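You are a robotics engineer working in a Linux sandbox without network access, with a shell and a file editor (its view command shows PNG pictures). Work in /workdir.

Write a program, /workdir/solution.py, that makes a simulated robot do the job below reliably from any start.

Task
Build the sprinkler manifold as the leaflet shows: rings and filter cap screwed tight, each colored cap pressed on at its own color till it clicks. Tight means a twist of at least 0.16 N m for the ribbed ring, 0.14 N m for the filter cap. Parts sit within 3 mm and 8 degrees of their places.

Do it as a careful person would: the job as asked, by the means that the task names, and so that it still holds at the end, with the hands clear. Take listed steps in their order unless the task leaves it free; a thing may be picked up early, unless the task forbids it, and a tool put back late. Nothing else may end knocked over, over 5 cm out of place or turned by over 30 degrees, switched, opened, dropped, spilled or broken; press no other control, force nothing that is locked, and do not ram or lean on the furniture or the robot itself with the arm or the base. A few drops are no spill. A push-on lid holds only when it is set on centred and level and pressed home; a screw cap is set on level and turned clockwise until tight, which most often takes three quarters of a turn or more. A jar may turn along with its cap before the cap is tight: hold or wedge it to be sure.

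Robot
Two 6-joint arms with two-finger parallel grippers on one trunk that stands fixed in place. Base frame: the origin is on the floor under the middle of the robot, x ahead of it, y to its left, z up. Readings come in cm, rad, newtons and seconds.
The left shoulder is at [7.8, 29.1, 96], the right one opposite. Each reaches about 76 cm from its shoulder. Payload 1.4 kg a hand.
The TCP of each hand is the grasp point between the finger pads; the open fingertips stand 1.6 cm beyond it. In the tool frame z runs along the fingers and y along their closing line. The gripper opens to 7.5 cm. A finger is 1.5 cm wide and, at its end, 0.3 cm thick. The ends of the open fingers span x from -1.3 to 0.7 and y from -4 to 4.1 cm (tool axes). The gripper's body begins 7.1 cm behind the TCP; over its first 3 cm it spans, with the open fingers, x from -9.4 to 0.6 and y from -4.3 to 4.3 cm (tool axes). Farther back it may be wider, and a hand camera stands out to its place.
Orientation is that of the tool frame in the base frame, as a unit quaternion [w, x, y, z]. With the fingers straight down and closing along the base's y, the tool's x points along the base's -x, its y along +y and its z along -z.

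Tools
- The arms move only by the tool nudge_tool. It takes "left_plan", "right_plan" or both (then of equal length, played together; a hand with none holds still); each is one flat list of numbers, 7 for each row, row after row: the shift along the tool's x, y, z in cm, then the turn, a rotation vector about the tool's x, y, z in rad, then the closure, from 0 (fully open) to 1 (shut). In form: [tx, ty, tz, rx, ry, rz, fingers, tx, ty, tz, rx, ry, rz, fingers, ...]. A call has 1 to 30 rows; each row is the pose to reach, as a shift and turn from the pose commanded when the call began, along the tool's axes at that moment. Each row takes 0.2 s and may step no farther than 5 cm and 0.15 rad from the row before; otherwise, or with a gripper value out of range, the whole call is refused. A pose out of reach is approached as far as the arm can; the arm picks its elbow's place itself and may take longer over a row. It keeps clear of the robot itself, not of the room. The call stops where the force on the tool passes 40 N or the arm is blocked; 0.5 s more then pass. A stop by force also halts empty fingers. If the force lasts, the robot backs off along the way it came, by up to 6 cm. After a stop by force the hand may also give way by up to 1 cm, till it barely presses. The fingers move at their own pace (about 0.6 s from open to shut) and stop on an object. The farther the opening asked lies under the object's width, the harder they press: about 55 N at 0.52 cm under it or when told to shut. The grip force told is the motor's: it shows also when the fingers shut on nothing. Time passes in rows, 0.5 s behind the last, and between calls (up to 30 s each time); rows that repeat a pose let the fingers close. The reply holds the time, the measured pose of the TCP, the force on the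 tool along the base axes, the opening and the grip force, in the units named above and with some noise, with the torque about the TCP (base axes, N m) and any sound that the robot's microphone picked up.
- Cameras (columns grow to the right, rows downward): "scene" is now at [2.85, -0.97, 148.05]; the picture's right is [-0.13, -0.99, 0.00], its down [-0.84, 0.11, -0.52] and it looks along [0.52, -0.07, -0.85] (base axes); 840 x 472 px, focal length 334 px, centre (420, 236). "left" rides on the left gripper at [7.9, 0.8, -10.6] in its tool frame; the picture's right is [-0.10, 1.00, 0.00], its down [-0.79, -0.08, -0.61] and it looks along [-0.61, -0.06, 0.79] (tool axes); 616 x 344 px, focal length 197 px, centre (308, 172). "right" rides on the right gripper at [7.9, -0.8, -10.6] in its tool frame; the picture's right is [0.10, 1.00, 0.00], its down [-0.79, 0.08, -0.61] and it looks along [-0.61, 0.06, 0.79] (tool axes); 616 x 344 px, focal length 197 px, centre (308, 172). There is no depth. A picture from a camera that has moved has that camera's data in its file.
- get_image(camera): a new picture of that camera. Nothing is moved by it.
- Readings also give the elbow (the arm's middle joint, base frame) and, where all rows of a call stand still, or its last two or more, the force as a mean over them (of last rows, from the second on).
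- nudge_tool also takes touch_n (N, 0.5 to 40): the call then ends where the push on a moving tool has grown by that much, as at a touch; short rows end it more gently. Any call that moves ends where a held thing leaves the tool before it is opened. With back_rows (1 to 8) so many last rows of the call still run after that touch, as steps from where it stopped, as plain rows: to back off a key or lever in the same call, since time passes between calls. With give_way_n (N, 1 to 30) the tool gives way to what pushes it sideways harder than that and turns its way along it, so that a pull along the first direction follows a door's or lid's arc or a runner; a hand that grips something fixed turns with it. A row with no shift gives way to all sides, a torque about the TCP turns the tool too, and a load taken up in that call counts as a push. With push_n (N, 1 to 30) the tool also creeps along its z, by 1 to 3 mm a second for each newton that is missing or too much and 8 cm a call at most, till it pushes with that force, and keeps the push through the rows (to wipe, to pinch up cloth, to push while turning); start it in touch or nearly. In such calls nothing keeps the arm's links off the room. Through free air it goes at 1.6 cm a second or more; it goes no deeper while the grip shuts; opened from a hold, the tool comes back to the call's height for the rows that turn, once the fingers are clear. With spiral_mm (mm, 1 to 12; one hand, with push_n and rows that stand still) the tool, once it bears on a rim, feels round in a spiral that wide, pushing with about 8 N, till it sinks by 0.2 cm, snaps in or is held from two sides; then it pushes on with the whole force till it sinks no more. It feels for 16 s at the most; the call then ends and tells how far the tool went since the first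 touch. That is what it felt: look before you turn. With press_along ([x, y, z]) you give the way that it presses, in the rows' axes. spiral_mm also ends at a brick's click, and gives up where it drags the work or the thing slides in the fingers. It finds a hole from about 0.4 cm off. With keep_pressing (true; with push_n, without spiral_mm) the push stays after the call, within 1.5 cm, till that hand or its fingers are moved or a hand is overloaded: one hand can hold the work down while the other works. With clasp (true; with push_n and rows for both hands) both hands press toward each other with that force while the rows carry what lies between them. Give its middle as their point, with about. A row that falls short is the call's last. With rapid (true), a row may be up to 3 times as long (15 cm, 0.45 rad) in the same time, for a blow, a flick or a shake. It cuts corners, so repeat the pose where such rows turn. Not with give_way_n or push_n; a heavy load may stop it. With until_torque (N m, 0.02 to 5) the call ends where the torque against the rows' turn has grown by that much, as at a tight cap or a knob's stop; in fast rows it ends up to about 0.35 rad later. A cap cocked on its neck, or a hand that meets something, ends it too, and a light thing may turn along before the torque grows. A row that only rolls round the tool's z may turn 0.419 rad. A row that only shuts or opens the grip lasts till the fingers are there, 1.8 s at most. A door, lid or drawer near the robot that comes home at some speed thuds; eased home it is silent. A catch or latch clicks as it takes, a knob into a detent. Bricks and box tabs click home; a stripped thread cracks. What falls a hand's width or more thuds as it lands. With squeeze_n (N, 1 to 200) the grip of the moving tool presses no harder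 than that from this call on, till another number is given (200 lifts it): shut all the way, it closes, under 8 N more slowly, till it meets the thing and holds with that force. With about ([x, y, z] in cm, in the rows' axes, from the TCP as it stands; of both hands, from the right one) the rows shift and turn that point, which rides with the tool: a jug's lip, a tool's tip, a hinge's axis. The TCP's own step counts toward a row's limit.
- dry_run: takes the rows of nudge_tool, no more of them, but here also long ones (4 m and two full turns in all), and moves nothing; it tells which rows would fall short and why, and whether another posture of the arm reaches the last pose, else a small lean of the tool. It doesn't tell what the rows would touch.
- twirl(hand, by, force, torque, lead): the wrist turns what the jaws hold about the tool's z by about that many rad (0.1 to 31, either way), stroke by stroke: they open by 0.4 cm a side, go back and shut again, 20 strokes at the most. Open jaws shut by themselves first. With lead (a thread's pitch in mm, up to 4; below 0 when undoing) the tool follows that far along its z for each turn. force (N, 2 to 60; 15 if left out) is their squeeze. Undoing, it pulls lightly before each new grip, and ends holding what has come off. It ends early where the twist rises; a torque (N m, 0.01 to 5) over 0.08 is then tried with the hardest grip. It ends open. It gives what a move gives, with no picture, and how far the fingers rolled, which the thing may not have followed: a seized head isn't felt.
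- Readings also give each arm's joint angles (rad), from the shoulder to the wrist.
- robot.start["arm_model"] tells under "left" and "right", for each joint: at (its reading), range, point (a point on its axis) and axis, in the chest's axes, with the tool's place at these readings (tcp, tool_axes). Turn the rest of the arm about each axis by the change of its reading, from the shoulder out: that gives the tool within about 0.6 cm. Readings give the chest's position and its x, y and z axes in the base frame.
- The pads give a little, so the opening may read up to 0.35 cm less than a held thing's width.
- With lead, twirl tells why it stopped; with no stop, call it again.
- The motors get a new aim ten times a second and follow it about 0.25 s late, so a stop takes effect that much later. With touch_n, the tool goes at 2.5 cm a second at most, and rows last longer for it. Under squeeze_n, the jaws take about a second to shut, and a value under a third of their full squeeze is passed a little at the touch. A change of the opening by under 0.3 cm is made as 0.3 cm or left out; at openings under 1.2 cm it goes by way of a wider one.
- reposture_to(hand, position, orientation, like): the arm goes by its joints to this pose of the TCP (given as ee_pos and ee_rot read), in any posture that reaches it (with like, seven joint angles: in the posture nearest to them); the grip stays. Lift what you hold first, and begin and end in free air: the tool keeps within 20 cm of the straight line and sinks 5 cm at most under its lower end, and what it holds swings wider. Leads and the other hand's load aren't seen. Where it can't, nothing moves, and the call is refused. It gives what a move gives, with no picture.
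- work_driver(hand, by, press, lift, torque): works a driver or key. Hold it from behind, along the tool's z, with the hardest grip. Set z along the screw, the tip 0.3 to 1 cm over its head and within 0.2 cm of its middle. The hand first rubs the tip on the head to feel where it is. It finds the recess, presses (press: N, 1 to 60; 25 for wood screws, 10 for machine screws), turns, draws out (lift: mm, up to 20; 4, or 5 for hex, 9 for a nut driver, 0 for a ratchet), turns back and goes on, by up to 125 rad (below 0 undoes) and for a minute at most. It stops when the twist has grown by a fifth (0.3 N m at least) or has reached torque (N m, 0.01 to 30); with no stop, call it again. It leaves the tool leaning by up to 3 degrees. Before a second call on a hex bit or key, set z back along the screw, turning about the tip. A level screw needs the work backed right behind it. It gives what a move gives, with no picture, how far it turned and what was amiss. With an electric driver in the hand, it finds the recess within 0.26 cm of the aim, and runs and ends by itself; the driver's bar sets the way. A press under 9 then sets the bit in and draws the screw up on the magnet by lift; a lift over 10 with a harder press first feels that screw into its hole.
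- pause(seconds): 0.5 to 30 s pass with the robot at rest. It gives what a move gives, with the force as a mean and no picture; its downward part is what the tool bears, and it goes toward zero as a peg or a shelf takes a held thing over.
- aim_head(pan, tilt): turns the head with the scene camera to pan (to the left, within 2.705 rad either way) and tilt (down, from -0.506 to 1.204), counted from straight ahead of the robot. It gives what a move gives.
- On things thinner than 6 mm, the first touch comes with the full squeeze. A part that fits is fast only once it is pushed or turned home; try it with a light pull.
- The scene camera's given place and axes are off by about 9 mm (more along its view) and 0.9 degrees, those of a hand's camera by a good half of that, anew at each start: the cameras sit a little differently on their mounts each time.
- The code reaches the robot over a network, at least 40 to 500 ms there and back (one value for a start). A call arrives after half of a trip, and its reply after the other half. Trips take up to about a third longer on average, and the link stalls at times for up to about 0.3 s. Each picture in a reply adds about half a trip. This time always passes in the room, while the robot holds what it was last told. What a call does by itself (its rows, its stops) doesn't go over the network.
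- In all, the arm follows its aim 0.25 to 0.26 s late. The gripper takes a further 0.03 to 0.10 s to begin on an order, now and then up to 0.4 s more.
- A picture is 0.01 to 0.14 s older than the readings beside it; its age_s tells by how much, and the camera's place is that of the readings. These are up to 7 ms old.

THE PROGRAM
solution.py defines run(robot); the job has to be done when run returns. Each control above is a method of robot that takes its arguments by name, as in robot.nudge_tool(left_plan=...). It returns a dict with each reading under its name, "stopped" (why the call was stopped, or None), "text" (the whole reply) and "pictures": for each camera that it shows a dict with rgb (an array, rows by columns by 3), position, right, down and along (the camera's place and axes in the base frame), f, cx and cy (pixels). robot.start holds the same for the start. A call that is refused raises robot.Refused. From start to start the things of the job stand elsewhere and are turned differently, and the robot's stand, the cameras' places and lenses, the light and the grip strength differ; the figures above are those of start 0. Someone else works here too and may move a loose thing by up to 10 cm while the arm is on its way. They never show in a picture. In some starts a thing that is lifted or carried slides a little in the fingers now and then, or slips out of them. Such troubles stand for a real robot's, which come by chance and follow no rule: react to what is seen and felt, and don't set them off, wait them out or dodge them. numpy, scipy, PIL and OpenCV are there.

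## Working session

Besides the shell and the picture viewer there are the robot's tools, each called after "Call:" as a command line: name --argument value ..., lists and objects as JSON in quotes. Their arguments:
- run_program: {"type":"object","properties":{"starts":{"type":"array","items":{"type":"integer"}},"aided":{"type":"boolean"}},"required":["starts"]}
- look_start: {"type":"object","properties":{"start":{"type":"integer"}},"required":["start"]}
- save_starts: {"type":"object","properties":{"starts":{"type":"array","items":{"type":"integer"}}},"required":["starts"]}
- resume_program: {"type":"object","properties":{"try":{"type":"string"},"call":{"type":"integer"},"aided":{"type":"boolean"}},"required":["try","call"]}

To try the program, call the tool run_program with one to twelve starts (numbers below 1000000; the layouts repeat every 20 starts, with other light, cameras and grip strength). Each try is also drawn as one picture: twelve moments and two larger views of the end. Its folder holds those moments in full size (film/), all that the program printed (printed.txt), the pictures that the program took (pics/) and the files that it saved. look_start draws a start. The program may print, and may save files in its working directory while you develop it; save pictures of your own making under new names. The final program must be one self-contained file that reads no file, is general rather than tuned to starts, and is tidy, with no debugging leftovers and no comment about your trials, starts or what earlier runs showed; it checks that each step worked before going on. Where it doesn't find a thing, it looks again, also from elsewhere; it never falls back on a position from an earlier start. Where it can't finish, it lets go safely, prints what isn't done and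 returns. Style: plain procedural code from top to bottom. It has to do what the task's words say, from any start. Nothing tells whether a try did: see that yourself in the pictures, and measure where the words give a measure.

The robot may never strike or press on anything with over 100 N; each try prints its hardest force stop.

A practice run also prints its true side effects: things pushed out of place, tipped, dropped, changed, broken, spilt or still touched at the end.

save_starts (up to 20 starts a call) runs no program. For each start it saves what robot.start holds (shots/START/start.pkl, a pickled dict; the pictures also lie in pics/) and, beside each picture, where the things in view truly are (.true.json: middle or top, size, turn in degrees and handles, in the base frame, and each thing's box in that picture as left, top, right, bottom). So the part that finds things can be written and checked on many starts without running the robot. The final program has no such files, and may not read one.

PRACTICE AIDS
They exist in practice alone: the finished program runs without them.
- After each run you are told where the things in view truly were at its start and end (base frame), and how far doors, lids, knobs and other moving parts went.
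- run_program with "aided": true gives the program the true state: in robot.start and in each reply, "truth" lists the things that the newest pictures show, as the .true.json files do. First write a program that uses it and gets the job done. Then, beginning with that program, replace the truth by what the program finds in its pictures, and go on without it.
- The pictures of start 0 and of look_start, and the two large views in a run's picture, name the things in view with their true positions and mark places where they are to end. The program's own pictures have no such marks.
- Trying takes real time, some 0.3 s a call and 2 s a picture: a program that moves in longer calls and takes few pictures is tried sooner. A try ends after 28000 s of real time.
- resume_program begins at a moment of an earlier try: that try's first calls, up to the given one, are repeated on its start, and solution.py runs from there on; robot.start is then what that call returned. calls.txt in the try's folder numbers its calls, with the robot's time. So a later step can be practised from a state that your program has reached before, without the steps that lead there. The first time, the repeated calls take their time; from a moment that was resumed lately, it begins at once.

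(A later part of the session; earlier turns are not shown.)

```bash
cd /workdir && cat src/30_arm.py src/40_space.py
```

```text
# ---------------------------------------------------------------- the arms

SIDES = {"left": 1, "right": -1}
ARM_LINKS = np.array([(0, 26.4), (-6, 24.5), (0, 7.4)])
WRIST_TO_TCP = np.array([4.4, 0, 16.62])
FINGERS_DOWN = np.diag([-1.0, 1, -1])
JOINT_LOW = np.array([-2.0, -1.4, 0.42, -1.45, -1.4, -1.95])
JOINT_HIGH = np.array([2.0, 1.95, 2.9, 1.45, 1.4, 1.95])
# How far the true arm may differ from its readings: its base, its joints, its hand.
ERROR_SIZES = np.r_[1.5, 1.5, 1.5, 0.012, 0.012, 0.03, [0.05] * 6, [0.25] * 3, [0.01] * 3]


def forward(q):
    """The tool's pose in the arm's own frame."""
    pitch = np.cumsum(q[..., 1:4], -1)
    out = 2 + np.cos(pitch) @ ARM_LINKS[:, 0] + np.sin(pitch) @ ARM_LINKS[:, 1]
    up = np.cos(pitch) @ ARM_LINKS[:, 1] - np.sin(pitch) @ ARM_LINKS[:, 0]
    rotation = spin(UP, q[..., 0]) @ spin(Y_AXIS, pitch[..., 2]) @ spin(X_AXIS, q[..., 4]) @ spin(UP, q[..., 5])
    return pose_of(np.stack([out * np.cos(q[..., 0]), out * np.sin(q[..., 0]), up], -1) + rotation @ WRIST_TO_TCP, rotation)


def inverse(pose):
    """The joint angles for a pose; out of reach, those of the stretched arm."""
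    wrist = pose[..., :3, 3] - pose[..., :3, :3] @ WRIST_TO_TCP
    swing = np.arctan2(wrist[..., 1], wrist[..., 0])
    m = spin(UP, -swing) @ pose[..., :3, :3]
    pitch = np.arctan2(m[..., 0, 2], m[..., 2, 2]) % (2 * np.pi)
    upper, fore, last = np.linalg.norm(ARM_LINKS, axis=1)
    out, up = np.hypot(wrist[..., 0], wrist[..., 1]) - 2 - last * np.sin(pitch), wrist[..., 2] - last * np.cos(pitch)
    bend = np.arccos(np.clip((out ** 2 + up ** 2 - upper ** 2 - fore ** 2) / (2 * upper * fore), -1, 1))
    shoulder = np.arctan2(out, up) - np.arctan2(fore * np.sin(bend), upper + fore * np.cos(bend))
    elbow = bend - np.arctan2(*ARM_LINKS[1])
    return np.stack([swing, shoulder, elbow, pitch - shoulder - elbow, -np.arcsin(np.clip(m[..., 1, 2], -1, 1)),
                     np.arctan2(m[..., 1, 0], m[..., 1, 1])], -1)


def tool_pose(arm, q, errors=None):
    """Where the tool truly is at these readings."""
    e = arm.errors if errors is None else errors
    return moved(arm.base @ motion_pose(e[:6]) @ forward(q + e[6:12]) @ motion_pose(e[12:]), arm.trim)


def joints_for(arm, pose):
    """The readings at which the tool truly has this pose."""
    e = arm.errors
    return inverse(inv(arm.base @ motion_pose(e[:6])) @ moved(pose, -arm.trim) @ inv(motion_pose(e[12:]))) - e[6:12]


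def true_joints(arm, pose):
    origin = arm.base.copy()
    origin[:3, 3] += (tool_pose(arm, arm.first_q) - arm.base @ forward(arm.first_q))[:3, 3]
    return inverse(inv(origin) @ pose)


def body_room(arm, q):
    """How far the wrist and the camera are from the robot's own body."""
    wrist, camera = np.moveaxis(placed(arm.origin @ forward(q), np.array([-WRIST_TO_TCP, arm.mount[:3, 3]])), -2, 0)
    return np.min([wrist[..., 0] - 24.2 + np.maximum(wrist[..., 2] - 103, 0) + 3 * np.maximum(np.abs(wrist[..., 1]) - 42, 0),
                   camera[..., 0] - 19 + 3 * np.maximum(camera[..., 2] - 85, 0) + 3 * np.maximum(np.abs(camera[..., 1]) - 45, 0),
                   np.linalg.norm((camera - arm.origin[:3, 3])[..., :2], axis=-1) - 10], axis=0)


def joint_room(arm, pose):
    """The least angle that a joint has left at this pose; below zero, the arm cannot stand so."""
    q = np.array([joints_for(arm, pose), true_joints(arm, pose)])
    return np.minimum(np.minimum(q - JOINT_LOW, JOINT_HIGH - q).min((0, -1)), body_room(arm, q[0]) / 12)


def here(arm):
    return tool_pose(arm, arm.q)


def aimed(arm):
    return tool_pose(arm, arm.aim)


def distance_from(arm, position):
    return np.linalg.norm((position - arm.base[:3, 3])[..., :2], axis=-1)


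def facing(arm, position, tilt, yaw=0.0, roll=0.0):
    """The tool at this place, its fingers tilted away from the arm's base (and by yaw to the left)."""
    away = np.asarray(position, float) - arm.base[:3, 3]
    bearing = np.arctan2(away[..., 1], away[..., 0]) + yaw
    return pose_of(position, spin(UP, bearing) @ spin(-Y_AXIS, tilt) @ FINGERS_DOWN @ spin(UP, roll))


def read_pose(reading, name):
    rotation = Rotation.from_quat(np.roll(reading[name + "_ee_rot"], -1)).as_matrix()
    return pose_of(reading[name + "_ee_pos"], rotation)


def make_arm(name, start, room):
    origin, view = pose_of([6, 30 * SIDES[name], 96]), make_view(start["pictures"][name])
    mount = inv(read_pose(start, name)) @ pose_of(view.C, view.R)
    arm = SimpleNamespace(name=name, origin=origin, base=room @ origin, given_mount=mount, mount=mount,
                          errors=np.zeros(len(ERROR_SIZES)), trim=np.zeros(6), sightings=[], closure=0.0, held=None,
                          aim_known=False)
    take_reading(arm, start)
    arm.first_q = arm.aim = arm.q
    return arm


def take_reading(arm, reading):
    arm.q = inverse(inv(arm.origin) @ read_pose(reading, arm.name))
    arm.opening, arm.joint_readings = reading[arm.name + "_opening"], list(reading[arm.name + "_joint angles"])
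    arm.force = np.array(reading.get(arm.name + "_mean force", reading[arm.name + "_ft_force"]))
    arm.moment = np.array(reading[arm.name + "_moment"])


def send(job, arm, joints, hold=2, **options):
    """Plays rows of joint angles, with the arm's closure, and holds the last a little; tells whether they ran to the end."""
    rows = motion_between(np.eye(4), inv(forward(arm.aim)) @ forward(np.array(list(joints) + [joints[-1]] * hold)))
    plan = np.c_[rows, np.full(len(rows), arm.closure)]
    reply = job.robot.nudge_tool(**{arm.name + "_plan": plan.ravel().tolist()}, **options)
    take_reading(arm, reply)
    job.sounds += reply["text"].partition("heard:")[2].split()
    out_of_reach = "out of reach" in reply["text"]
    done = not reply["stopped"] and not (out_of_reach and np.linalg.norm((forward(arm.q) - forward(joints[-1]))[:3, 3]) > 0.4)
    arm.aim = joints[-1] if done else arm.q
    arm.aim_known &= done and not out_of_reach
    job.event(reply, not done and not reply["stopped"])
    if "push_n" in options and done:
        renew_aim(job, arm)
    return done


def renew_aim(job, arm):
    """Commands the present pose outright, since a stop or a steady push leaves the commanded one unknown."""
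    pose, arm.aim, arm.aim_known = arm.origin @ forward(arm.q), arm.q, False
    with suppress(job.robot.Refused):
        take_reading(arm, job.robot.reposture_to(hand=arm.name, position=pose[:3, 3].tolist(), like=arm.joint_readings,
                                                 orientation=np.roll(Rotation.from_matrix(pose[:3, :3]).as_quat(), 1).tolist()))
        arm.aim_known = True
    job.say("renew", arm.aim_known, (forward(arm.q) - forward(arm.aim))[:3, 3])


def rows_along(arm, joints, step):
    """Of a dense path of joint angles, rows that are short enough for the robot to follow."""
    poses = tool_pose(arm, joints)
    motions = motion_between(poses[:-1], poses[1:])
    sizes = np.max([np.linalg.norm(motions[:, :3], axis=1) / step, np.linalg.norm(motions[:, 3:], axis=1) / 0.11,
                    np.abs(np.diff(joints, axis=0)).max(1) / 0.16,
                    np.abs(np.diff(true_joints(arm, poses) - joints, axis=0)).max(1) / 0.02], axis=0)
    along = np.r_[0, np.cumsum(sizes + 1e-6)]
    return np.array([np.interp(np.linspace(0, along[-1], int(along[-1]) + 2)[1:], along, q) for q in joints.T]).T


def play(job, arm, joints, step=3.5, **options):
    rows = rows_along(arm, joints, step)
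    return all(send(job, arm, chunk, **options) for chunk in np.array_split(rows, len(rows) // 27 + 1))


def straight(arm, a, b):
    return joints_for(arm, moved(a, np.linspace(0, motion_between(a, b), 12)))


def move(job, arm, pose, step=1.0, **options):
    return play(job, arm, straight(arm, aimed(arm), pose), step, **options)


def set_jaws(job, arm, opening, **options):
    arm.closure = float(np.clip(1 - opening / FULL_OPENING, 0, 1))
    send(job, arm, [arm.aim], **options)


# ---------------------------------------------------------------- the hand cameras

def finger_corners(opening, side):
    z, low, high, thickness = FINGER.T
    return np.array([np.c_[x, side * (opening / 2 + 0.05 + y), z] for x in (low, high) for y in (0 * z, thickness)])


def take_picture(job, arm):
    """A new picture of the hand's camera, in the tool's frame."""
    reply = job.robot.get_image(camera=arm.name)
    job.sounds += reply["text"].partition("heard:")[2].split()
    view = make_view(reply["pictures"][arm.name])
    arm.q = inverse(inv(arm.origin) @ pose_of(view.C, view.R) @ inv(arm.given_mount))
    view.C, view.R = arm.mount[:3, 3], arm.mount[:3, :3]
    return view


def fit_mount(arm, view):
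    """Finds where the camera truly sits from the outline of the fingers."""
    points, tangents = [], []
    for side in (-1, 1):
        inner, _, flat, outer = finger_corners(arm.opening, side)
        corners = np.vstack([outer[3::-1], flat[0], inner[:3]])
        for a, b, count in zip(corners, corners[1:], (12, 8, 3, 1, 3, 4, 8)):
            points += list(a + (b - a) * (np.arange(count)[:, None] + 0.5) / count)
            tangents += [side * unit(b - a)] * count
    points, tangents, pivot = np.array(points), np.array(tangents), view.C

    def find_edges(motion):
        shifted = pivot + motion[:3] + (points - pivot) @ turn(motion[3:]).T
        return shifted, normals_of(view, shifted, tangents), np.tile([-100.0, -90, -70], (len(points), 1))

    fit = fit_motion(view, find_edges, pivot, spread(0.4, 0.006), (10, 7, 5, 3, 2, 2))
    other = carried(view, fit.motion, pivot)
    return pose_of(other.C, other.R), fit


def placed_view(arm, view):
    """The picture as placed by the arm's calibration, with the hand masked out."""
    hidden, camera = view.hidden.copy(), here(arm) @ arm.mount
    view.C, view.R = arm.mount[:3, 3], arm.mount[:3, :3]
    for corners in (finger_corners(arm.opening, -1), finger_corners(arm.opening, 1), grid([-9.4, 0.9], [-5, 5], [-6.3, -9])):
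        cv2.fillConvexPoly(hidden, cv2.convexHull(project(view, corners.reshape(-1, 3)).astype(np.int32)), 1)
    return SimpleNamespace(**{**vars(view), "C": camera[:3, 3], "R": camera[:3, :3], "hidden": cv2.dilate(hidden, np.ones((5, 5)))})


def hand_view(job, arm):
    return placed_view(arm, take_picture(job, arm))


def calibrate(arm):
    """Fits the arm's errors to all the poses at which its camera has seen the board."""
    q, cameras, weights = map(np.array, zip(*arm.sightings))
    seen, arm.trim = cameras @ inv(arm.mount), np.zeros(6)

    def misses(errors):
        return np.r_[(weights @ motion_between(seen, tool_pose(arm, q, errors))[..., None]).ravel(), errors / ERROR_SIZES]

    arm.errors = least_squares(misses, arm.errors, x_scale=ERROR_SIZES, loss="soft_l1", f_scale=2, max_nfev=6).x


def sight_board(job, arm, view, learn=True):
    """Fits the view to the board and corrects the arm's calibration by it; tells whether it fitted."""
    pivot, tubes = here(arm)[:3, 3], board_tubes(job)
    if len(arm.sightings) < 3:
        for size, count, blur in ((0.03, 3 if arm.sightings else 6, 4.0), (0.01, 3, 2.0)):
            steps = np.arange(-count, count + 1) * size
            turns = grid(steps, steps, steps)
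            coarse_fit(view, np.c_[view.C - turn(turns) @ view.C, turns], blur)
        fit = fit_camera(view, tubes, pivot, spread(2.0, 0.06), (8, 6, 4, 3, 2))
    else:
        fit = fit_camera(view, tubes, pivot, spread(0.4, 0.015), (8, 5, 3, 2))
    if fit.count < 80 or fit.share < 0.45:
        return False
    if learn:
        covariance = 4 * inv(fit.information + spread(5, 0.2)) + inv(spread(0.06, 0.003))
        arm.sightings.append((arm.q, pose_of(view.C, view.R), np.linalg.cholesky(inv(covariance)).T))
        calibrate(arm)
    arm.trim = np.zeros(6)
    arm.trim = motion_between(here(arm), pose_of(view.C, view.R) @ inv(arm.mount))
    return True


# ---------------------------------------------------------------- moving without touching anything

TRAVEL_HEIGHT = 12.0


def board_tubes(job):
    return np.vstack([BOARD_TUBES] + [part_tubes(part.kind, part.at) for part in job.built])


def fixtures(job):
    return np.vstack([board_tubes(job)] + job.walls)


def obstacles(job, spare=None):
    """All that stands on the table, as tubes."""
    loose = [post(*part.at[:2], 0, HEIGHT[part.kind] + 0.2, RADIUS[part.kind] + 0.3, 0, WOOD)
             for part in job.loose if part is not spare]
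    return np.vstack([fixtures(job)] + loose)


def room_at(job, spots, spare=None):
    """How far these places on the table are from the plate and from the loose parts."""
    room = np.linalg.norm(np.maximum(np.abs(spots) - BOARD_BOXES[0, 3:6], 0), axis=-1)
    for part in job.loose:
        if part is not spare:
            room = np.minimum(room, np.linalg.norm(spots - part.at, axis=-1) - RADIUS[part.kind])
    return room


def hand_balls(arm, opening):
    """The hand as balls in the tool's frame (x, y, z, radius), with a margin that grows away from the tips."""
    z = np.array([1.6, 1.0, 0.35, -0.4, -1.2, -2.1, -3, -4, -5, -6.3])
    low, high, thickness = (np.interp(-z, -FINGER[:, 0], FINGER[:, k]) for k in (1, 2, 3))
    fingers = [np.c_[low + (high - low) * u, side * (opening / 2 + 0.05 + v * thickness), z, 0.15 - 0.07 * z]
               for u, v, side in grid([0, 0.5, 1], [0, 1], [-1, 1])]
    camera = np.c_[placed(arm.mount, grid([-0.6, 0.6], [-0.6, 0.6], [-0.9, -2.1])), np.full(8, 0.95)]
    body = [grid([-8, -4.4, -0.8], [-3.2, 0, 3.2], [-8.4], [2.2]), grid([-8.6, -7, -5.4], np.linspace(-3.4, 3.4, 5), [-6.3], [1.4]),
            [-4.4, 0, -12, 4.0], grid([-4.4], [0], [-17, -21, -25], [5.5])]
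    return np.vstack(fingers + body + [camera, np.linspace([-1.6, 0, -13.8, 1.1], camera.mean(0), 8)])


def clearance(poses, balls, tubes):
    """For each pose of the tool, the least gap between its balls and the table, the plate or a tube."""
    points, radii = placed(poses, balls[:, :3]).astype(np.float32), balls[:, 3]
    plate = np.linalg.norm(np.maximum(np.abs(points) - BOARD_BOXES[0, 3:6], 0), axis=-1)
    gaps = np.minimum(points[..., 2], plate)
    low, high = points.min((0, 1)) - 6, points.max((0, 1)) + 6
    for t in tubes.astype(np.float32):
        ends = np.array([t[:3], t[:3] + t[3:6] * t[6]])
        if (ends.max(0) + t[7] > low).all() and (ends.min(0) - t[7] < high).all():
            offset = points - t[:3]
            along = offset @ t[3:6]
            across = np.sqrt(np.maximum(np.einsum("ijk,ijk->ij", offset, offset) - along ** 2, 0))
            beside = np.maximum(across - t[7], t[8] - across if t[8] else 0)
            gaps = np.minimum(gaps, np.hypot(np.maximum(beside, 0), np.maximum(np.abs(along - t[6] / 2) - t[6] / 2, 0)))
    return (gaps - radii).min(-1)


def raised(pose, height):
    return moved(pose, np.multiply.outer(height, [0, 0, 1.0, 0, 0, 0]))


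def drawn_in(arm, pose, least=0.0):
    """The pose, drawn towards the middle of the arm's range by at least this much and till it is well in reach."""
    towards = unit((arm.base - pose)[:3, 3] * [1, 1, 0]) * np.sign(distance_from(arm, pose[:3, 3]) - 42)
    poses = moved(pose, np.multiply.outer(least + np.arange(0, 12, 0.5), np.r_[towards, 0, 0, 0]))
    room = joint_room(arm, poses)
    return poses[np.argmax(room >= min(0.1, room.max() - 0.02))]


def travel(job, arm, goal):
    """Takes the tool up, across above all things, and down to the goal; tells whether it got there."""
    balls, start = hand_balls(arm, FULL_OPENING), aimed(arm)
    if arm.held:
        balls = np.vstack([balls, [*arm.held.pose[:3, 3], RADIUS[arm.held.kind]]])
    ends = [raised(pose, max(TRAVEL_HEIGHT - (placed(pose, balls[:, :3])[:, 2] - balls[:, 3]).min(), 0)) for pose in (start, goal)]
    routes = []
    for pull, lift in grid([0, 6, 12], [0, 4]):
        a, b = (drawn_in(arm, raised(end, lift), pull * (distance_from(arm, end[:3, 3]) > 45)) for end in ends)
        across = np.linspace(joints_for(arm, a), joints_for(arm, b), 24)
        routes.append((clearance(tool_pose(arm, across), balls, obstacles(job)).min(), across, a, b))
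        if routes[-1][0] > 1.5:
            break
    _, across, a, b = max(routes, key=lambda route: route[0])
    up, down = drawn_in(arm, ends[0]), drawn_in(arm, ends[1])
    path = [straight(arm, start, up), straight(arm, up, a), across, straight(arm, b, down), straight(arm, down, goal)]
    arrived = play(job, arm, np.vstack(path))
    arm.trim = np.zeros(6)
    if not arm.aim_known:
        renew_aim(job, arm)
    return arrived


def parking_pose(arm):
    position, bearing = ([10, 18, 4], 1.0) if arm.name == "left" else ([6, -24, 4], -1.3)
    return pose_of(position, spin(UP, bearing) @ FINGERS_DOWN)


def park(job, arm):
    """Takes the arm to the side, out of the other arm's way and out of the head's view."""
    goal = parking_pose(arm)
    for _ in range(2):
        if np.linalg.norm((forward(arm.q) - goal)[:3, 3]) > 3:
            travel(job, arm, tool_pose(arm, inverse(goal)))
```

Call:
run_program --starts '[8,18]' --aided true

```text
start 8: the program ran to its end; ended at 1852 s after 1144 calls; force stops 0; side effects: none; picture: runs/029_start8/film.png
truly, at the start (base frame, cm): valve diaphragm middle [30.3, 10.3, 74.8], turned 147.0 degrees; valve spring middle [32.5, 0.6, 74.8], turned -28.0 degrees; valve bonnet middle [51.0, 4.7, 75.3], turned 119.0 degrees; solenoid coil middle [29.4, -53.5, 75.5], turned 142.0 degrees; valve diaphragm middle [65.8, 8.4, 74.8], turned 154.0 degrees; valve spring middle [60.6, -21.6, 74.8], turned 73.0 degrees; valve bonnet middle [63.6, -4.9, 75.3], turned 6.0 degrees; solenoid coil middle [32.6, -59.6, 75.5], turned 168.0 degrees; valve diaphragm middle [45.1, 24.0, 74.8], turned 60.0 degrees; valve spring middle [33.7, -7.6, 74.8], turned 96.0 degrees; valve bonnet middle [31.3, 27.0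, 75.3], turned -35.0 degrees; solenoid coil middle [66.0, -47.8, 75.5], turned 26.0 degrees; filter screen middle [56.2, 26.6, 76.8], turned 85.0 degrees; ribbed ring middle [38.2, -45.5, 74.7], turned -108.0 degrees; red zone cap middle [34.3, -34.1, 74.7], turned -175.0 degrees; ribbed ring middle [52.2, -44.7, 74.7], turned 85.0 degrees
truly, at the end (base frame, cm): valve bonnet middle [48.9, -15.0, 80.9], turned 98.0 degrees; solenoid coil middle [43.1, -15.0, 80.3], turned -150.0 degrees; valve bonnet middle [49.0, -32.5, 80.9], turned -15.0 degrees; solenoid coil middle [43.0, -23.7, 80.3], turned -133.0 degrees; valve bonnet middle [48.9, -23.7, 80.9], turned -104.0 degrees; solenoid coil middle [43.0, -32.4, 80.3], turned 42.0 degrees; ribbed ring middle [49.0, -32.4, 80.1], turned -115.0 degrees; red zone cap middle [43.0, -15.0, 82.6], turned -117.0 degrees; ribbed ring middle [49.0, -15.0, 80.1], turned 88.0 degrees; blue zone cap middle [43.0, -23.7, 82.6], turned -104.0 degrees; ribbed ring middle [49.0, -23.7, 80.1], turned -57.0 degrees; yellow zone cap middle [43.0, -32.4, 82.6], turned 16.0 degrees; filter cap middle [49.0, -6.0, 80.8], turned 116.0 degrees
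The manifold is built.
wall 1847 cpu 66 t 1851.7

start 18: the program ran to its end; ended at 1064 s after 646 calls; force stops 0; side effects: none; picture: runs/029_start18/film.png
truly, at the start (base frame, cm): valve diaphragm middle [31.9, 6.4, 74.8], turned -83.0 degrees; valve spring middle [59.6, 0.2, 74.8], turned 98.0 degrees; valve bonnet middle [49.8, 18.7, 75.3], turned 76.0 degrees; solenoid coil middle [68.6, -37.4, 75.5], turned 73.0 degrees; valve diaphragm middle [56.9, 16.0, 74.8], turned -93.0 degrees; valve spring middle [36.3, -0.9, 74.8], turned 46.0 degrees; valve bonnet middle [46.7, 9.9, 75.3], turned 175.0 degrees; solenoid coil middle [37.1, -22.9, 75.5], turned 53.0 degrees; valve diaphragm middle [37.8, 14.6, 74.8], turned -133.0 degrees; valve spring middle [36.0, -5.8, 74.8], turned 180.0 degrees; valve bonnet middle [41.7, 21.5, 75.3], turned 104.0 degrees; solenoid coil middle [32.7, -47.5, 75.5], turned 137.0 degrees; filter screen middle [56.1, 24.0, 76.8], turned -91.0 degrees; ribbed ring middle [42.1, -49.7, 74.7], turned -106.0 degrees; red zone cap middle [38.9, -32.8, 74.7], turned -103.0 degrees; ribbed ring middle [57.2, -46.9, 74.7], turned -105.0 degrees
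truly, at the end (base frame, cm): valve diaphragm middle [54.1, -15.0, 80.0], turned -116.0 degrees; valve spring middle [60.4, -0.2, 74.8], turned 105.0 degrees; valve bonnet middle [49.8, 18.7, 75.3], turned 76.0 degrees; solenoid coil middle [68.6, -37.4, 75.5], turned 73.0 degrees; valve diaphragm middle [54.0, -32.3, 80.0], turned -121.0 degrees; valve spring middle [53.1, -15.2, 80.7], turned 44.0 degrees; valve bonnet middle [46.7, 9.9, 75.3], turned 175.0 degrees; solenoid coil middle [37.1, -22.9, 75.5], turned 53.0 degrees; valve diaphragm middle [54.0, -23.6, 80.0], turned -141.0 degrees; valve spring middle [53.0, -23.6, 80.7], turned 109.0 degrees; valve bonnet middle [41.7, 21.5, 75.3], turned 104.0 degrees; solenoid coil middle [32.7, -47.5, 75.5], turned 137.0 degrees; filter screen middle [54.0, -6.0, 79.0], turned -119.0 degrees; ribbed ring middle [42.1, -49.7, 74.7], turned -106.0 degrees; red zone cap middle [38.9, -32.8, 74.7], turned -103.0 degrees; ribbed ring middle [57.2, -46.9, 74.7], turned -105.0 degrees
Not done: spring, bonnet, bonnet, bonnet, filter cap, ring, ring, ring, coil, coil, coil, red cap, blue cap, yellow cap
wall 797 cpu 57 t 1064.0
```

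```bash
cd /workdir/dev && cat summ.py | head -40; python3 summ.py 029_start18 | cut -c1-200 | head -90
```

```text
import sys,re
for run in sys.argv[1:]:
    print('##',run); o=[]; t0=0
    L=open(f'/workdir/runs/{run}/notes.txt').read().splitlines()
    def flush():
        if o: print('  ',' '.join(o)); o.clear()
    last=None;cnt=0
    for l in L:
        w=l.split()
        if len(w)<2: continue
        if w[1]=='==': (flush() if int(w[3] if w[3].isdigit() else 0) in (0,4,7,10,14,17) else 0); o.append(f'|{w[3]}@{w[0]}')
        elif w[1]=='take': o.append('T'+w[2][:3]+w[3 if w[3] in('left','right') else 4][0].upper()+w[-1])
        elif w[1]=='seen': o.append('.') if not o or not o[-1].startswith('.') else o.__setitem__(-1,o[-1]+'.')
        elif w[1]=='recover': o.append('REC')
        elif w[1]=='renew' and w[2]=='False': o.append('NORENEW')
        elif w[1]=='sought': o.append('SOUGHT')
        elif w[1]=='down': o.append('down')
        elif w[1]=='plan': o.append('RAKE')
        elif w[1]=='learned': o.append('L'+w[2][0]+w[3])
        elif w[1]=='stroke': o.append('s'+w[2]) if not o[-1].startswith('s') else o.__setitem__(-1,'s'+w[2]+'/'+w[6])
        elif w[1]=='!!' and 'torque grew' not in l:
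            k='!short' if 'short' in l else '@' if 'it sank and' in l else '' if 'snap' in l and 'None' in l else '!'+l.split('hand):')[-1][:50]
            if o and o[-1].rstrip('+')==k: o[-1]+='+'*(len(o[-1])<len(k)+5)
            else: o.append(k)
        elif w[1]=='placed': o.append('P'+l.split(']')[3].split('T')[0].split()[-1])
        elif w[1]=='likeness' and float(w[2])<.7: o.append('LIKE'+w[2])
        elif w[1]=='end': o.append(l)
    flush()
## 029_start18
   Ll6 Lr6
   |0@30 TscrL0.65 . P0.81 |1@69 TdiaR0.25 . P0.84 |2@112 TdiaR0.35 REC TdiaR0.35 REC TdiaR0.35 REC TdiaR0.35 . P0.87 |3@233 TdiaL0.3 down TdiaR0.2 REC TdiaR0.2 REC TdiaR0.2 REC TdiaR0.2 . P0.84
   |4@375 TsprR0.25 . P0.38 LIKE0.58 |5@424 TsprR0.2 REC TsprR0.2 REC TsprR0.2 . P0.33 LIKE0.48 P0.4 LIKE0.56 |6@538 TsprL0.85 REC TsprL0.9 REC TsprL0.9 REC 646 end 14
```

```bash
cd /workdir/dev && python3 summ.py 029_start8 | cut -c1-170 | head -130
```

```text
## 029_start8
   Ll6 Lr6
   |0@30 TscrL0.5 .. P0.61 |1@76 TdiaR0.15 . P0.59 |2@114 TdiaL0.0 down TdiaR0.1 . P0.51 |3@176 TdiaL0.7 down TdiaR0.1 . P0.57
   |4@251 TsprR0.15 . P0.75 |5@293 TsprR0.1 .. P0.69 |6@352 TsprR0.35 . P0.73
   |7@403 TbonR0.45 . P0.85 |8@434 TbonL0.0 down TbonR0.1 .. P0.74 |9@504 TbonR0.65 down TbonR0.1 . P0.69
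   |10@566 TfilL0.45 s23.4/4.37 P0.53 |11@658 TrinR0.15 s13.6/5.4 P0.79 |12@738 TrinR0.1 s14.1/5.54 P0.48 |13@831 TrinR0.1 s13.8/5.4 P0.71
   |14@899 TcoiR0.1 . P0.51 |15@931 TcoiR0.05 . P0.61 |16@965 TcoiR0.7 down TcoiR0.05 @ . P0.64
   |17@1010 TredR0.05 .  P0.97 |18@1055 TbluR0.05 .  P0.79 |19@1096 TyelR0.0 .  P0.62 1144 end 0
```

```bash
cd /workdir && grep -v "stock" runs/029_start18/notes.txt | awk '$1>=112 && $1<=235' | cut -c1-190 | head -70
```

```text
112 placed diaphragm [1.53 4.34 5.25] d [-0.07  0.03  0.05] [ 0. -0.  0.] 255 0.84 T [54.0, -14.9] 5.2 0
112 likeness 0.89
112 == checkpoint 2 t 186.2
112 take diaphragm right [-14.54  33.69   0.  ] 0.35
114 table diaphragm [-14.72  33.88   0.02] d [0.   0.06 0.02] [ 0. -0. -0.] 267 0.95 T [37.8, 14.6] 0.0 0
126 touch diaphragm -1.02 [-1. -2.  6.] -0.02 0.35
129 table diaphragm [-14.74  33.67   0.  ] d [-0.03 -0.2   0.  ] [-0. -0. -0.] 47 0.14 T [37.8, 14.7] 0.0 0
129 recover 2.41 None
132 take diaphragm right [-14.69  33.64   0.  ] 0.35
135 table diaphragm [-14.81  33.91   0.02] d [ 0.12 -0.03  0.02] [ 0. -0. -0.] 264 0.96 T [37.8, 14.7] 0.0 0
151 table diaphragm [-14.78  33.83   0.03] d [ 0.03 -0.08  0.03] [ 0. -0. -0.] 312 0.93 T [37.8, 14.7] 0.0 0
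156 table diaphragm [-14.82  33.77   0.02] d [-0.04 -0.06  0.02] [ 0. -0. -0.] 243 0.93 T [37.8, 14.7] 0.0 0
158 table diaphragm [-14.85  33.76   0.02] d [-0.03 -0.01  0.02] [ 0. -0. -0.] 246 0.94 T [37.8, 14.7] 0.0 0
160 table diaphragm [-14.8   33.77   0.02] d [0.05 0.01 0.02] [ 0. -0.  0.] 252 0.95 T [37.8, 14.7] 0.0 0
163 recover 1.59 None
166 take diaphragm right [-14.54  33.69   0.  ] 0.35
169 table diaphragm [-14.56  33.83   0.02] d [-0.08  0.03  0.02] [ 0. -0. -0.] 268 0.96 T [37.8, 14.7] 0.0 0
180 touch diaphragm -1.0 [2. 3. 6.] -0.02 0.35
184 table diaphragm [-14.61  33.76  -0.  ] d [-0.05 -0.07 -0.  ] [-0. -0. -0.] 52 0.16 T [37.8, 14.7] 0.0 0
184 recover 2.41 None
187 take diaphragm right [-14.69  33.64   0.  ] 0.35
190 table diaphragm [-14.35  34.1    0.01] d [-0.03 -0.16  0.01] [-0. -0. -0.] 179 0.65 T [37.8, 14.7] 0.0 0
200 touch diaphragm -0.7 [0. 1. 6.] 0.31 0.35
203 table diaphragm [-13.68  34.29   0.01] d [0.67 0.19 0.01] [-0. -0. -0.] 129 0.4 T [37.8, 14.7] 0.0 0
206 table diaphragm [-13.56  34.29   0.01] d [ 0.12 -0.    0.01] [ 0. -0. -0.] 107 0.4 T [37.8, 14.7] 0.0 0
209 table diaphragm [-13.61  34.31   0.01] d [-0.05  0.03  0.01] [0. 0. 0.] 119 0.42 T [37.8, 14.7] 0.0 0
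212 held diaphragm [-14.34  33.95   2.84] d [-0.74 -0.37  0.82] [ 0.7 -2.  -0. ] 206 0.96 T [37.8, 14.6] 1.9 1
214 held diaphragm [ 1.55 -4.4   6.37] d [ 0.02  0.01 -0.  ] [ 0.2 -0.9 -0. ] 146 0.82 T [53.8, -23.7] 6.4 2
221 above [0.05 0.02 6.33] F [ 0. -0.  0.] tilt 0.3
230 seen [0.04 0.16 5.18] F [3. 0. 6.] tilt 0.3 T [54.0, -23.6] 5.2 3
233 placed diaphragm [ 1.49 -4.34  5.25] d [-0.11  0.05  0.05] [ 0. -0.  0.] 261 0.87 T [53.9, -23.6] 5.2 0
233 likeness 0.91
233 == checkpoint 3 t 375.1
233 stage diaphragm [-17.  26.   0.] 2.6999999999999993
234 take diaphragm left [ 4.49 34.94  0.  ] 0.3
```

```bash
cd /workdir && grep -h "touch" runs/029_start*/notes.txt | cut -c1-150 | head -50; cat dev/shownotes.py dev/tr.py | head -50
```

```text
81 touch diaphragm -0.62 [-2. -2.  6.] -0.01 0.25
126 touch diaphragm -1.02 [-1. -2.  6.] -0.02 0.35
180 touch diaphragm -1.0 [2. 3. 6.] -0.02 0.35
200 touch diaphragm -0.7 [0. 1. 6.] 0.31 0.35
244 touch diaphragm -0.13 [ 3. -1.  8.] 0.19 0.3
280 touch diaphragm -1.15 [2. 2. 9.] -0.02 0.2
300 touch diaphragm -1.01 [-2. -3.  8.] 0.12 0.2
323 touch diaphragm -1.15 [-0. -1.  7.] -0.02 0.2
344 touch diaphragm -0.93 [-3. -3.  5.] 0.16 0.2
389 touch spring -0.74 [ 1. -0.  7.] 0.23 0.25
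493 touch spring -0.86 [ 0. -0.  8.] 0.14 0.2
548 touch spring 0.46 [-1.  2.  5.] 0.2 0.86
568 touch spring 0.44 [-7.  4.  5.] 0.15 0.91
586 touch spring 0.37 [-4.  3.  6.] 0.16 0.91
85 touch diaphragm 0.24 [-1. -1.  5.] -0.01 0.15
122 touch diaphragm 0.21 [-1.  0.  7.] 0.21 0.0
148 touch diaphragm 0.02 [2. 2. 7.] -0.06 0.1
186 touch diaphragm -0.11 [-6.  2.  6.] -0.02 0.7
221 touch diaphragm 0.01 [1. 2. 5.] -0.02 0.1
260 touch spring 0.16 [-1. -1.  7.] 0.13 0.15
303 touch spring 0.02 [-2. -2.  6.] 0.01 0.1
362 touch spring -0.13 [ 2. -0.  6.] -0.22 0.35
1019 touch red cap 0.04 [ 3. -1.  7.] 0.01 0.05
1063 touch blue cap 0.09 [-0.  1.  7.] 0.03 0.05
1104 touch yellow cap 0.02 [-1. -0.  9.] -0.02 0.0
import sys; from show import *
def show(run,sel,out='/workdir/pics/m1.png',cols=4,half=(55,45),sc=3.6,model=True):
    N=pickle.load(open(f'/workdir/runs/{run}/notes.pkl','rb')); ims=[]
    for r in N:
        if 'cam' in r and sel(r):
            v=vw(load(run,r['n']),r['cam'],r['f']); P=r['fit'].pose if 'fit' in r else r['foot']; k=r['kind']
            T=part_tubes(k,P[:3,3],P[:3,2]); B=np.vstack([BOARD_TUBES]+[part_tubes(*b) for b in r['built']]); A=np.vstack([T,B]); c=project(v,P[:3,3]+P[:3,2]*HEIGHT[k]/2).round().astype(int)
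            e=lambda X:clear_edges(v,*outline(v,X,NO_BOXES,4),A,BOARD_BOXES)[0]
            im=draw(v,[(e(T),(255,0,255)),(e(B),(0,255,255))] if model else None,sc,(c[0]-half[0],c[1]-half[1],c[0]+half[0],c[1]+half[1]),gamma=.6)
            cv2.putText(im,f"{r['n']} {r['tag']}",(4,16),0,.55,(255,255,255),1,cv2.LINE_AA); ims.append(im)
    tile(ims,cols,out); return N
if __name__=='__main__': show(sys.argv[1],eval('lambda r:'+sys.argv[2]),model=len(sys.argv)<4)
import sys,pickle,numpy as np
run,name,a,b=sys.argv[1],sys.argv[2],int(sys.argv[3]),int(sys.argv[4])
log=pickle.load(open(f'/workdir/runs/{run}/log.pkl','rb')); last=None
for i in range(a,b+1):
    T=log[i][2].get('truth'); T=T['things'] if isinstance(T,dict) else T
    s=[(t['centre'],t['foot_top_z'][0],t['tilt']) for t in T or [] if name in t['name'].split()]
    if s!=last: print(i,*s)
    last=s
```

```bash
cd /workdir/dev && cat calls.py | head -20; python3 calls.py 029_start18 114 130 right 60 | cut -c1-200; python3 calls.py 029_start18 540 552 left 60 | cut -c1-200
```

```text
import sys; from show import *
run,a,b=sys.argv[1],int(sys.argv[2]),int(sys.argv[3]); h=sys.argv[4] if len(sys.argv)>4 else 'right'
log=pickle.load(open(f'/workdir/runs/{run}/log.pkl','rb')); prev=None
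for i,(name,k,r) in enumerate(log):
    if name=='get_image':
        if a<=i<=b: print(i,'image')
        continue
    P=read_pose(r,h)
    if a<=i<=b and prev is not None:
        pl=np.reshape(k.get(h+'_plan',np.zeros(7)),(-1,7)); txt=r['text'].split('head pan')[-1].split('\n',1)[-1] if '\n' in r['text'].split('head pan')[-1] else ''
        print(i,len(pl),'cmd',(prev[:3,:3]@pl[-1,:3]*10).round(1),'got',((P-prev)[:3,3]*10).round(1),'rot',np.degrees(motion_between(prev,P)[3:]).round(1),'F',r[h+'_ft_force'],'M',r[h+'_moment'],r[h+'_opening'],{x:y for x,y in k.items() if 'plan' not in x} or '',txt.replace('(right hand)','').replace('the force on the tool changed by as much as was asked','touch').split('; the commanded')[0][:int(sys.argv[5]) if len(sys.argv)>5 else 80])
    prev=P
114 image
115 7 cmd [ -1.8   3.6 -40.2] got [ -0.9   2.8 -42.3] rot [0. 0. 0.] F [0.5, 0.1, 0.2] M [-0.02, 0.01, -0.01] 2.41  
116 4 cmd [  0.1   0.4 -17. ] got [ -1.1  -0.5 -17.7] rot [-0.2  0.  -0. ] F [-1.6, -3.2, 0.0] M [0.01, -0.02, -0.03] 2.41  
117 3 cmd [ 0.  0. -2.] got [ 0.1  0.  -1.4] rot [ 0.2 -0.   0. ] F [-0.2, 0.9, 0.6] M [0.01, -0.01, 0.02] 2.41  
118 3 cmd [ 0.   0.1 -2. ] got [-0.1  0.1 -2.8] rot [0. 0. 0.] F [0.0, -0.2, 0.6] M [-0.01, -0.01, 0.02] 2.41  
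119 3 cmd [ 0.   0.1 -2. ] got [-0.8  0.1 -1.8] rot [0. 0. 0.] F [-0.3, -1.0, 0.0] M [-0.03, 0.03, -0.02] 2.41  
120 3 cmd [ 0.   0.1 -2. ] got [ 0.8 -0.5 -2. ] rot [-0.1 -0.1 -0. ] F [-0.6, -1.7, 1.0] M [0.02, 0.01, 0.01] 2.41  
121 3 cmd [ 0.  0. -2.] got [ 0.5  0.5 -2. ] rot [0. 0. 0.] F [-2.8, -2.9, 0.0] M [-0.03, 0.01, 0.0] 2.41  
122 3 cmd [ 0.  0. -2.] got [-0.3 -0.1 -1.9] rot [0.1 0.1 0. ] F [-0.1, -0.5, 0.5] M [-0.01, 0.04, 0.01] 2.41  
123 3 cmd [ 0.   0.1 -2. ] got [ 0.   0.7 -1.2] rot [0. 0. 0.] F [-0.3, 1.1, 1.1] M [-0.01, 0.03, 0.03] 2.41  
124 3 cmd [ 0.   0.1 -2. ] got [-0.1 -0.3 -1.7] rot [0.1 0.  0.2] F [-0.5, -1.7, -0.1] M [-0.01, 0.04, 0.01] 2.41  
125 3 cmd [ 0.   0.1 -2. ] got [ 0.5 -0.3 -1. ] rot [-0.1 -0.  -0.2] F [-1.6, -2.6, 2.3] M [-0.02, 0.11, 0.02] 2.41  
126 3 cmd [ 0.   0.1 -2. ] got [ 0.1  0.5 -0.3] rot [ 0.1 -0.1 -0. ] F [-0.2, -1.4, 5.1] M [-0.06, 0.04, -0.01] 2.41  
127 5 cmd [-0.1 -0.7 26.8] got [-0.6 -2.8 21.8] rot [-0.2  0.  -0. ] F [-0.4, 0.3, -0.9] M [0.0, 0.01, -0.04] 2.41  
128 3 cmd [ 0.2  0.9 -0.1] got [0.3 1.5 1.8] rot [ 0.2 -0.   0. ] F [-1.3, -2.3, -1.1] M [0.0, -0.01, -0.01] 2.41  
129 image
130 18 cmd [ 125.4 -398.2  158.1] got [ 127.7 -399.1  157.1] rot [ -4.2   6.8 -48.6] F [3.3, 0.1, 0.5] M [0.0, 0.04, -0.01] 2.41  
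540 27 cmd [ 433.2 -475.8 -180.1] got [ 430.8 -476.8 -177.5] rot [  -6.8  -56.5 -117.4] F [-1.5, 0.4, 1.6] M [-0.01, 0.02, 0.02] 3.42  
541 image
542 7 cmd [  3.    3.2 -42.1] got [  3.5   4.3 -44.5] rot [0.  0.1 0.1] F [0.2, 0.4, 0.3] M [-0.01, 0.0, 0.05] 3.42  
543 4 cmd [  0.   -0.1 -17. ] got [  0.5   0.4 -17.5] rot [0.  0.2 0.1] F [-2.6, 0.8, 1.2] M [0.03, 0.02, 0.01] 3.42  
544 3 cmd [-0. -0. -2.] got [ 0.  -0.1 -2.2] rot [ 0.1 -0.2 -0. ] F [1.6, -1.0, -0.1] M [0.02, 0.06, 0.05] 3.42  
545 3 cmd [ 0. -0. -2.] got [-0.1 -0.3 -0.9] rot [-0.1  0.2 -0.2] F [-4.9, 2.9, 0.9] M [0.01, -0.1, -0.03] 3.42  
546 3 cmd [-0. -0. -2.] got [-0.3 -1.5 -0.5] rot [-0.9 -0.  -0.5] F [1.4, -0.3, 2.2] M [-0.01, 0.07, -0.02] 3.42  
547 3 cmd [ 0. -0. -2.] got [-0.3 -0.4 -0.5] rot [0.  0.  0.1] F [-1.4, 1.6, 4.7] M [0.0, 0.1, 0.0] 3.42  
548 3 cmd [-0. -0. -2.] got [-0.3  0.2 -0.4] rot [-0.2 -0.1 -0.1] F [-1.3, 1.6, 5.3] M [0.01, 0.09, -0.05] 3.42  
549 6 cmd [-0.   0.7 31.6] got [-0.1  1.7 24.1] rot [ 0.5 -0.3  0.2] F [1.1, 0.8, -0.8] M [-0.07, -0.01, -0.01] 3.42  
550 3 cmd [0.6 0.4 0.6] got [0.8 0.3 0.9] rot [0. 0. 0.] F [-1.0, 1.0, 0.0] M [-0.03, -0.04, -0.01] 3.42  
551 image
552 5 cmd [ -3.5   6.7 -20.8] got [ -2.   7. -18.] rot [ 0.2 -0.1  0.2] F [-0.1, 0.0, 0.6] M [0.03, 0.01, 0.03] 3.42  
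```

```bash
cd /workdir/dev && python3 shownotes.py 029_start18 "r['n'] in (114,129,135,151,160,184,190,203)" && grep -v "stock" ../runs/029_start18/notes.txt | awk '$1>=424' | cut -c1-150 | head -70
```

```text
424 placed spring [1.61 4.25 5.5 ] d [ 0.08 -0.09  0.  ] [ 0.  0. -0.] 20 0.38 T [53.1, -15.2] 5.4 65
424 likeness 0.58
424 == checkpoint 5 t 668.3
424 take spring right [-16.25  13.25   0.  ] 0.2
426 table spring [-16.46  13.45  -0.  ] d [ 0.13  0.2  -0.  ] [ 0. -0.  0.] 57 0.89 T [36.0, -5.8] 0.0 0
441 table spring [-16.52  13.46  -0.01] d [-0.06  0.01 -0.01] [-0. -0. -0.] 72 0.92 T [36.0, -5.8] 0.0 0
445 table spring [-16.52  13.45  -0.01] d [-0.   -0.01 -0.01] [-0. -0.  0.] 87 1.0 T [36.0, -5.8] 0.0 0
448 recover 1.59 None
450 take spring right [-16.24  13.29   0.  ] 0.2
452 table spring [-16.4   13.39  -0.  ] d [ 0.09 -0.01 -0.  ] [-0. -0. -0.] 61 0.95 T [36.1, -5.9] 0.0 0
469 table spring [-16.46  13.45  -0.  ] d [-0.06  0.06 -0.  ] [ 0. -0.  0.] 72 0.91 T [36.1, -5.9] 0.0 0
474 table spring [-16.48  13.45  -0.  ] d [-0.02 -0.   -0.  ] [-0. -0. -0.] 72 0.83 T [36.1, -5.9] 0.0 0
477 recover 1.59 None
479 take spring right [-16.24  13.29   0.  ] 0.2
481 table spring [-16.24  13.3   -0.  ] d [ 0.04  0.23 -0.  ] [ 0. -0. -0.] 59 0.94 T [36.2, -6.1] 0.0 0
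493 touch spring -0.86 [ 0. -0.  8.] 0.14 0.2
498 table spring [-15.9   13.79   0.  ] d [0.34 0.49 0.  ] [0. 0. 0.] 48 0.62 T [36.2, -6.1] 0.0 0
503 table spring [-15.97  13.97   0.  ] d [-0.06  0.18  0.  ] [-0. -0.  0.] 40 0.47 T [36.2, -6.1] 0.0 0
508 table spring [-15.86  14.     0.  ] d [0.11 0.03 0.  ] [-0. -0.  0.] 35 0.41 T [36.2, -6.1] 0.0 0
512 table spring [-15.89  13.88  -0.  ] d [-0.03 -0.12 -0.  ] [-0. -0.  0.] 34 0.39 T [36.2, -6.1] 0.0 0
515 held spring [-15.75  13.74   1.85] d [0.11 0.04 0.09] [ 0.  0. -0.] 18 0.55 T [36.2, -6.1] 1.8 0
524 above [0.05 0.01 6.98] F [-2. -0. -1.] tilt 0.2
533 seen [0.1  0.04 5.83] F [4. 1. 6.] tilt 0.2 T [53.2, -23.7] 6.8 0
536 placed spring [ 1.34 -4.28  5.5 ] d [-0.15  0.06 -0.  ] [ 0. -0. -0.] 17 0.33 T [53.0, -23.6] 5.3 64
536 likeness 0.48
538 placed spring [ 1.54 -4.31  5.5 ] d [0.06 0.02 0.  ] [0. 0. 0.] 17 0.4 T [53.0, -23.6] 5.3 64
538 likeness 0.56
538 == checkpoint 6 t 831.5
538 stage spring [-15.5  20.    0. ] 1.7298828500660046
539 take spring left [ 7.   19.28  0.  ] 0.85
541 table spring [ 7.22 19.56  0.  ] d [ 0.1  -0.31  0.  ] [0. 0. 0.] 34 0.87 T [59.6, 0.2] 0.0 0
548 touch spring 0.46 [-1.  2.  5.] 0.2 0.86
551 table spring [ 6.92 20.3  -0.01] d [-0.3   0.74 -0.01] [-0. -0.  0.] 28 0.67 T [59.6, 0.2] 0.0 0
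554 table spring [ 6.95 20.39 -0.  ] d [ 0.04  0.09 -0.  ] [ 0. -0.  0.] 10 0.29 T [59.6, 0.2] 0.0 0
557 recover 1.59 None
559 stage spring [-17.   12.5   0. ] 1.1921091265055301
559 take spring left [ 7.47 19.03  0.  ] 0.9
561 table spring [ 7.6  19.24  0.  ] d [-0.02 -0.25  0.  ] [ 0.  0. -0.] 31 0.89 T [60.0, -0.2] 0.0 0
568 touch spring 0.44 [-7.  4.  5.] 0.15 0.91
572 table spring [ 7.34 20.07 -0.01] d [-0.26  0.83 -0.01] [-0. -0. -0.] 30 0.77 T [60.0, -0.2] 0.0 0
574 table spring [ 7.38 20.12 -0.  ] d [ 0.05  0.05 -0.  ] [-0.  0.  0.] 5 0.16 T [60.0, -0.2] 0.0 0
574 recover 3.39 None
577 stage spring [-17.   12.5   0. ] 0.9422293504331087
577 take spring left [ 7.47 19.03  0.  ] 0.9
579 table spring [ 7.67 19.27  0.  ] d [-0.03 -0.07  0.  ] [ 0. -0.  0.] 19 0.54 T [60.0, -0.2] 0.0 0
586 touch spring 0.37 [-4.  3.  6.] 0.16 0.91
589 table spring [ 7.36 19.84 -0.  ] d [-0.31  0.57 -0.  ] [-0.  0.  0.] 23 0.62 T [60.0, -0.2] 0.0 0
594 table spring [ 7.17 19.81  0.  ] d [-0.18 -0.02  0.  ] [ 0.  0. -0.] 8 0.25 T [60.0, -0.2] 0.0 0
597 table spring [ 7.22 19.82 -0.  ] d [ 0.04  0.01 -0.  ] [ 0. -0.  0.] 10 0.31 T [60.0, -0.2] 0.0 0
600 recover 1.65 None
646 end 14
```

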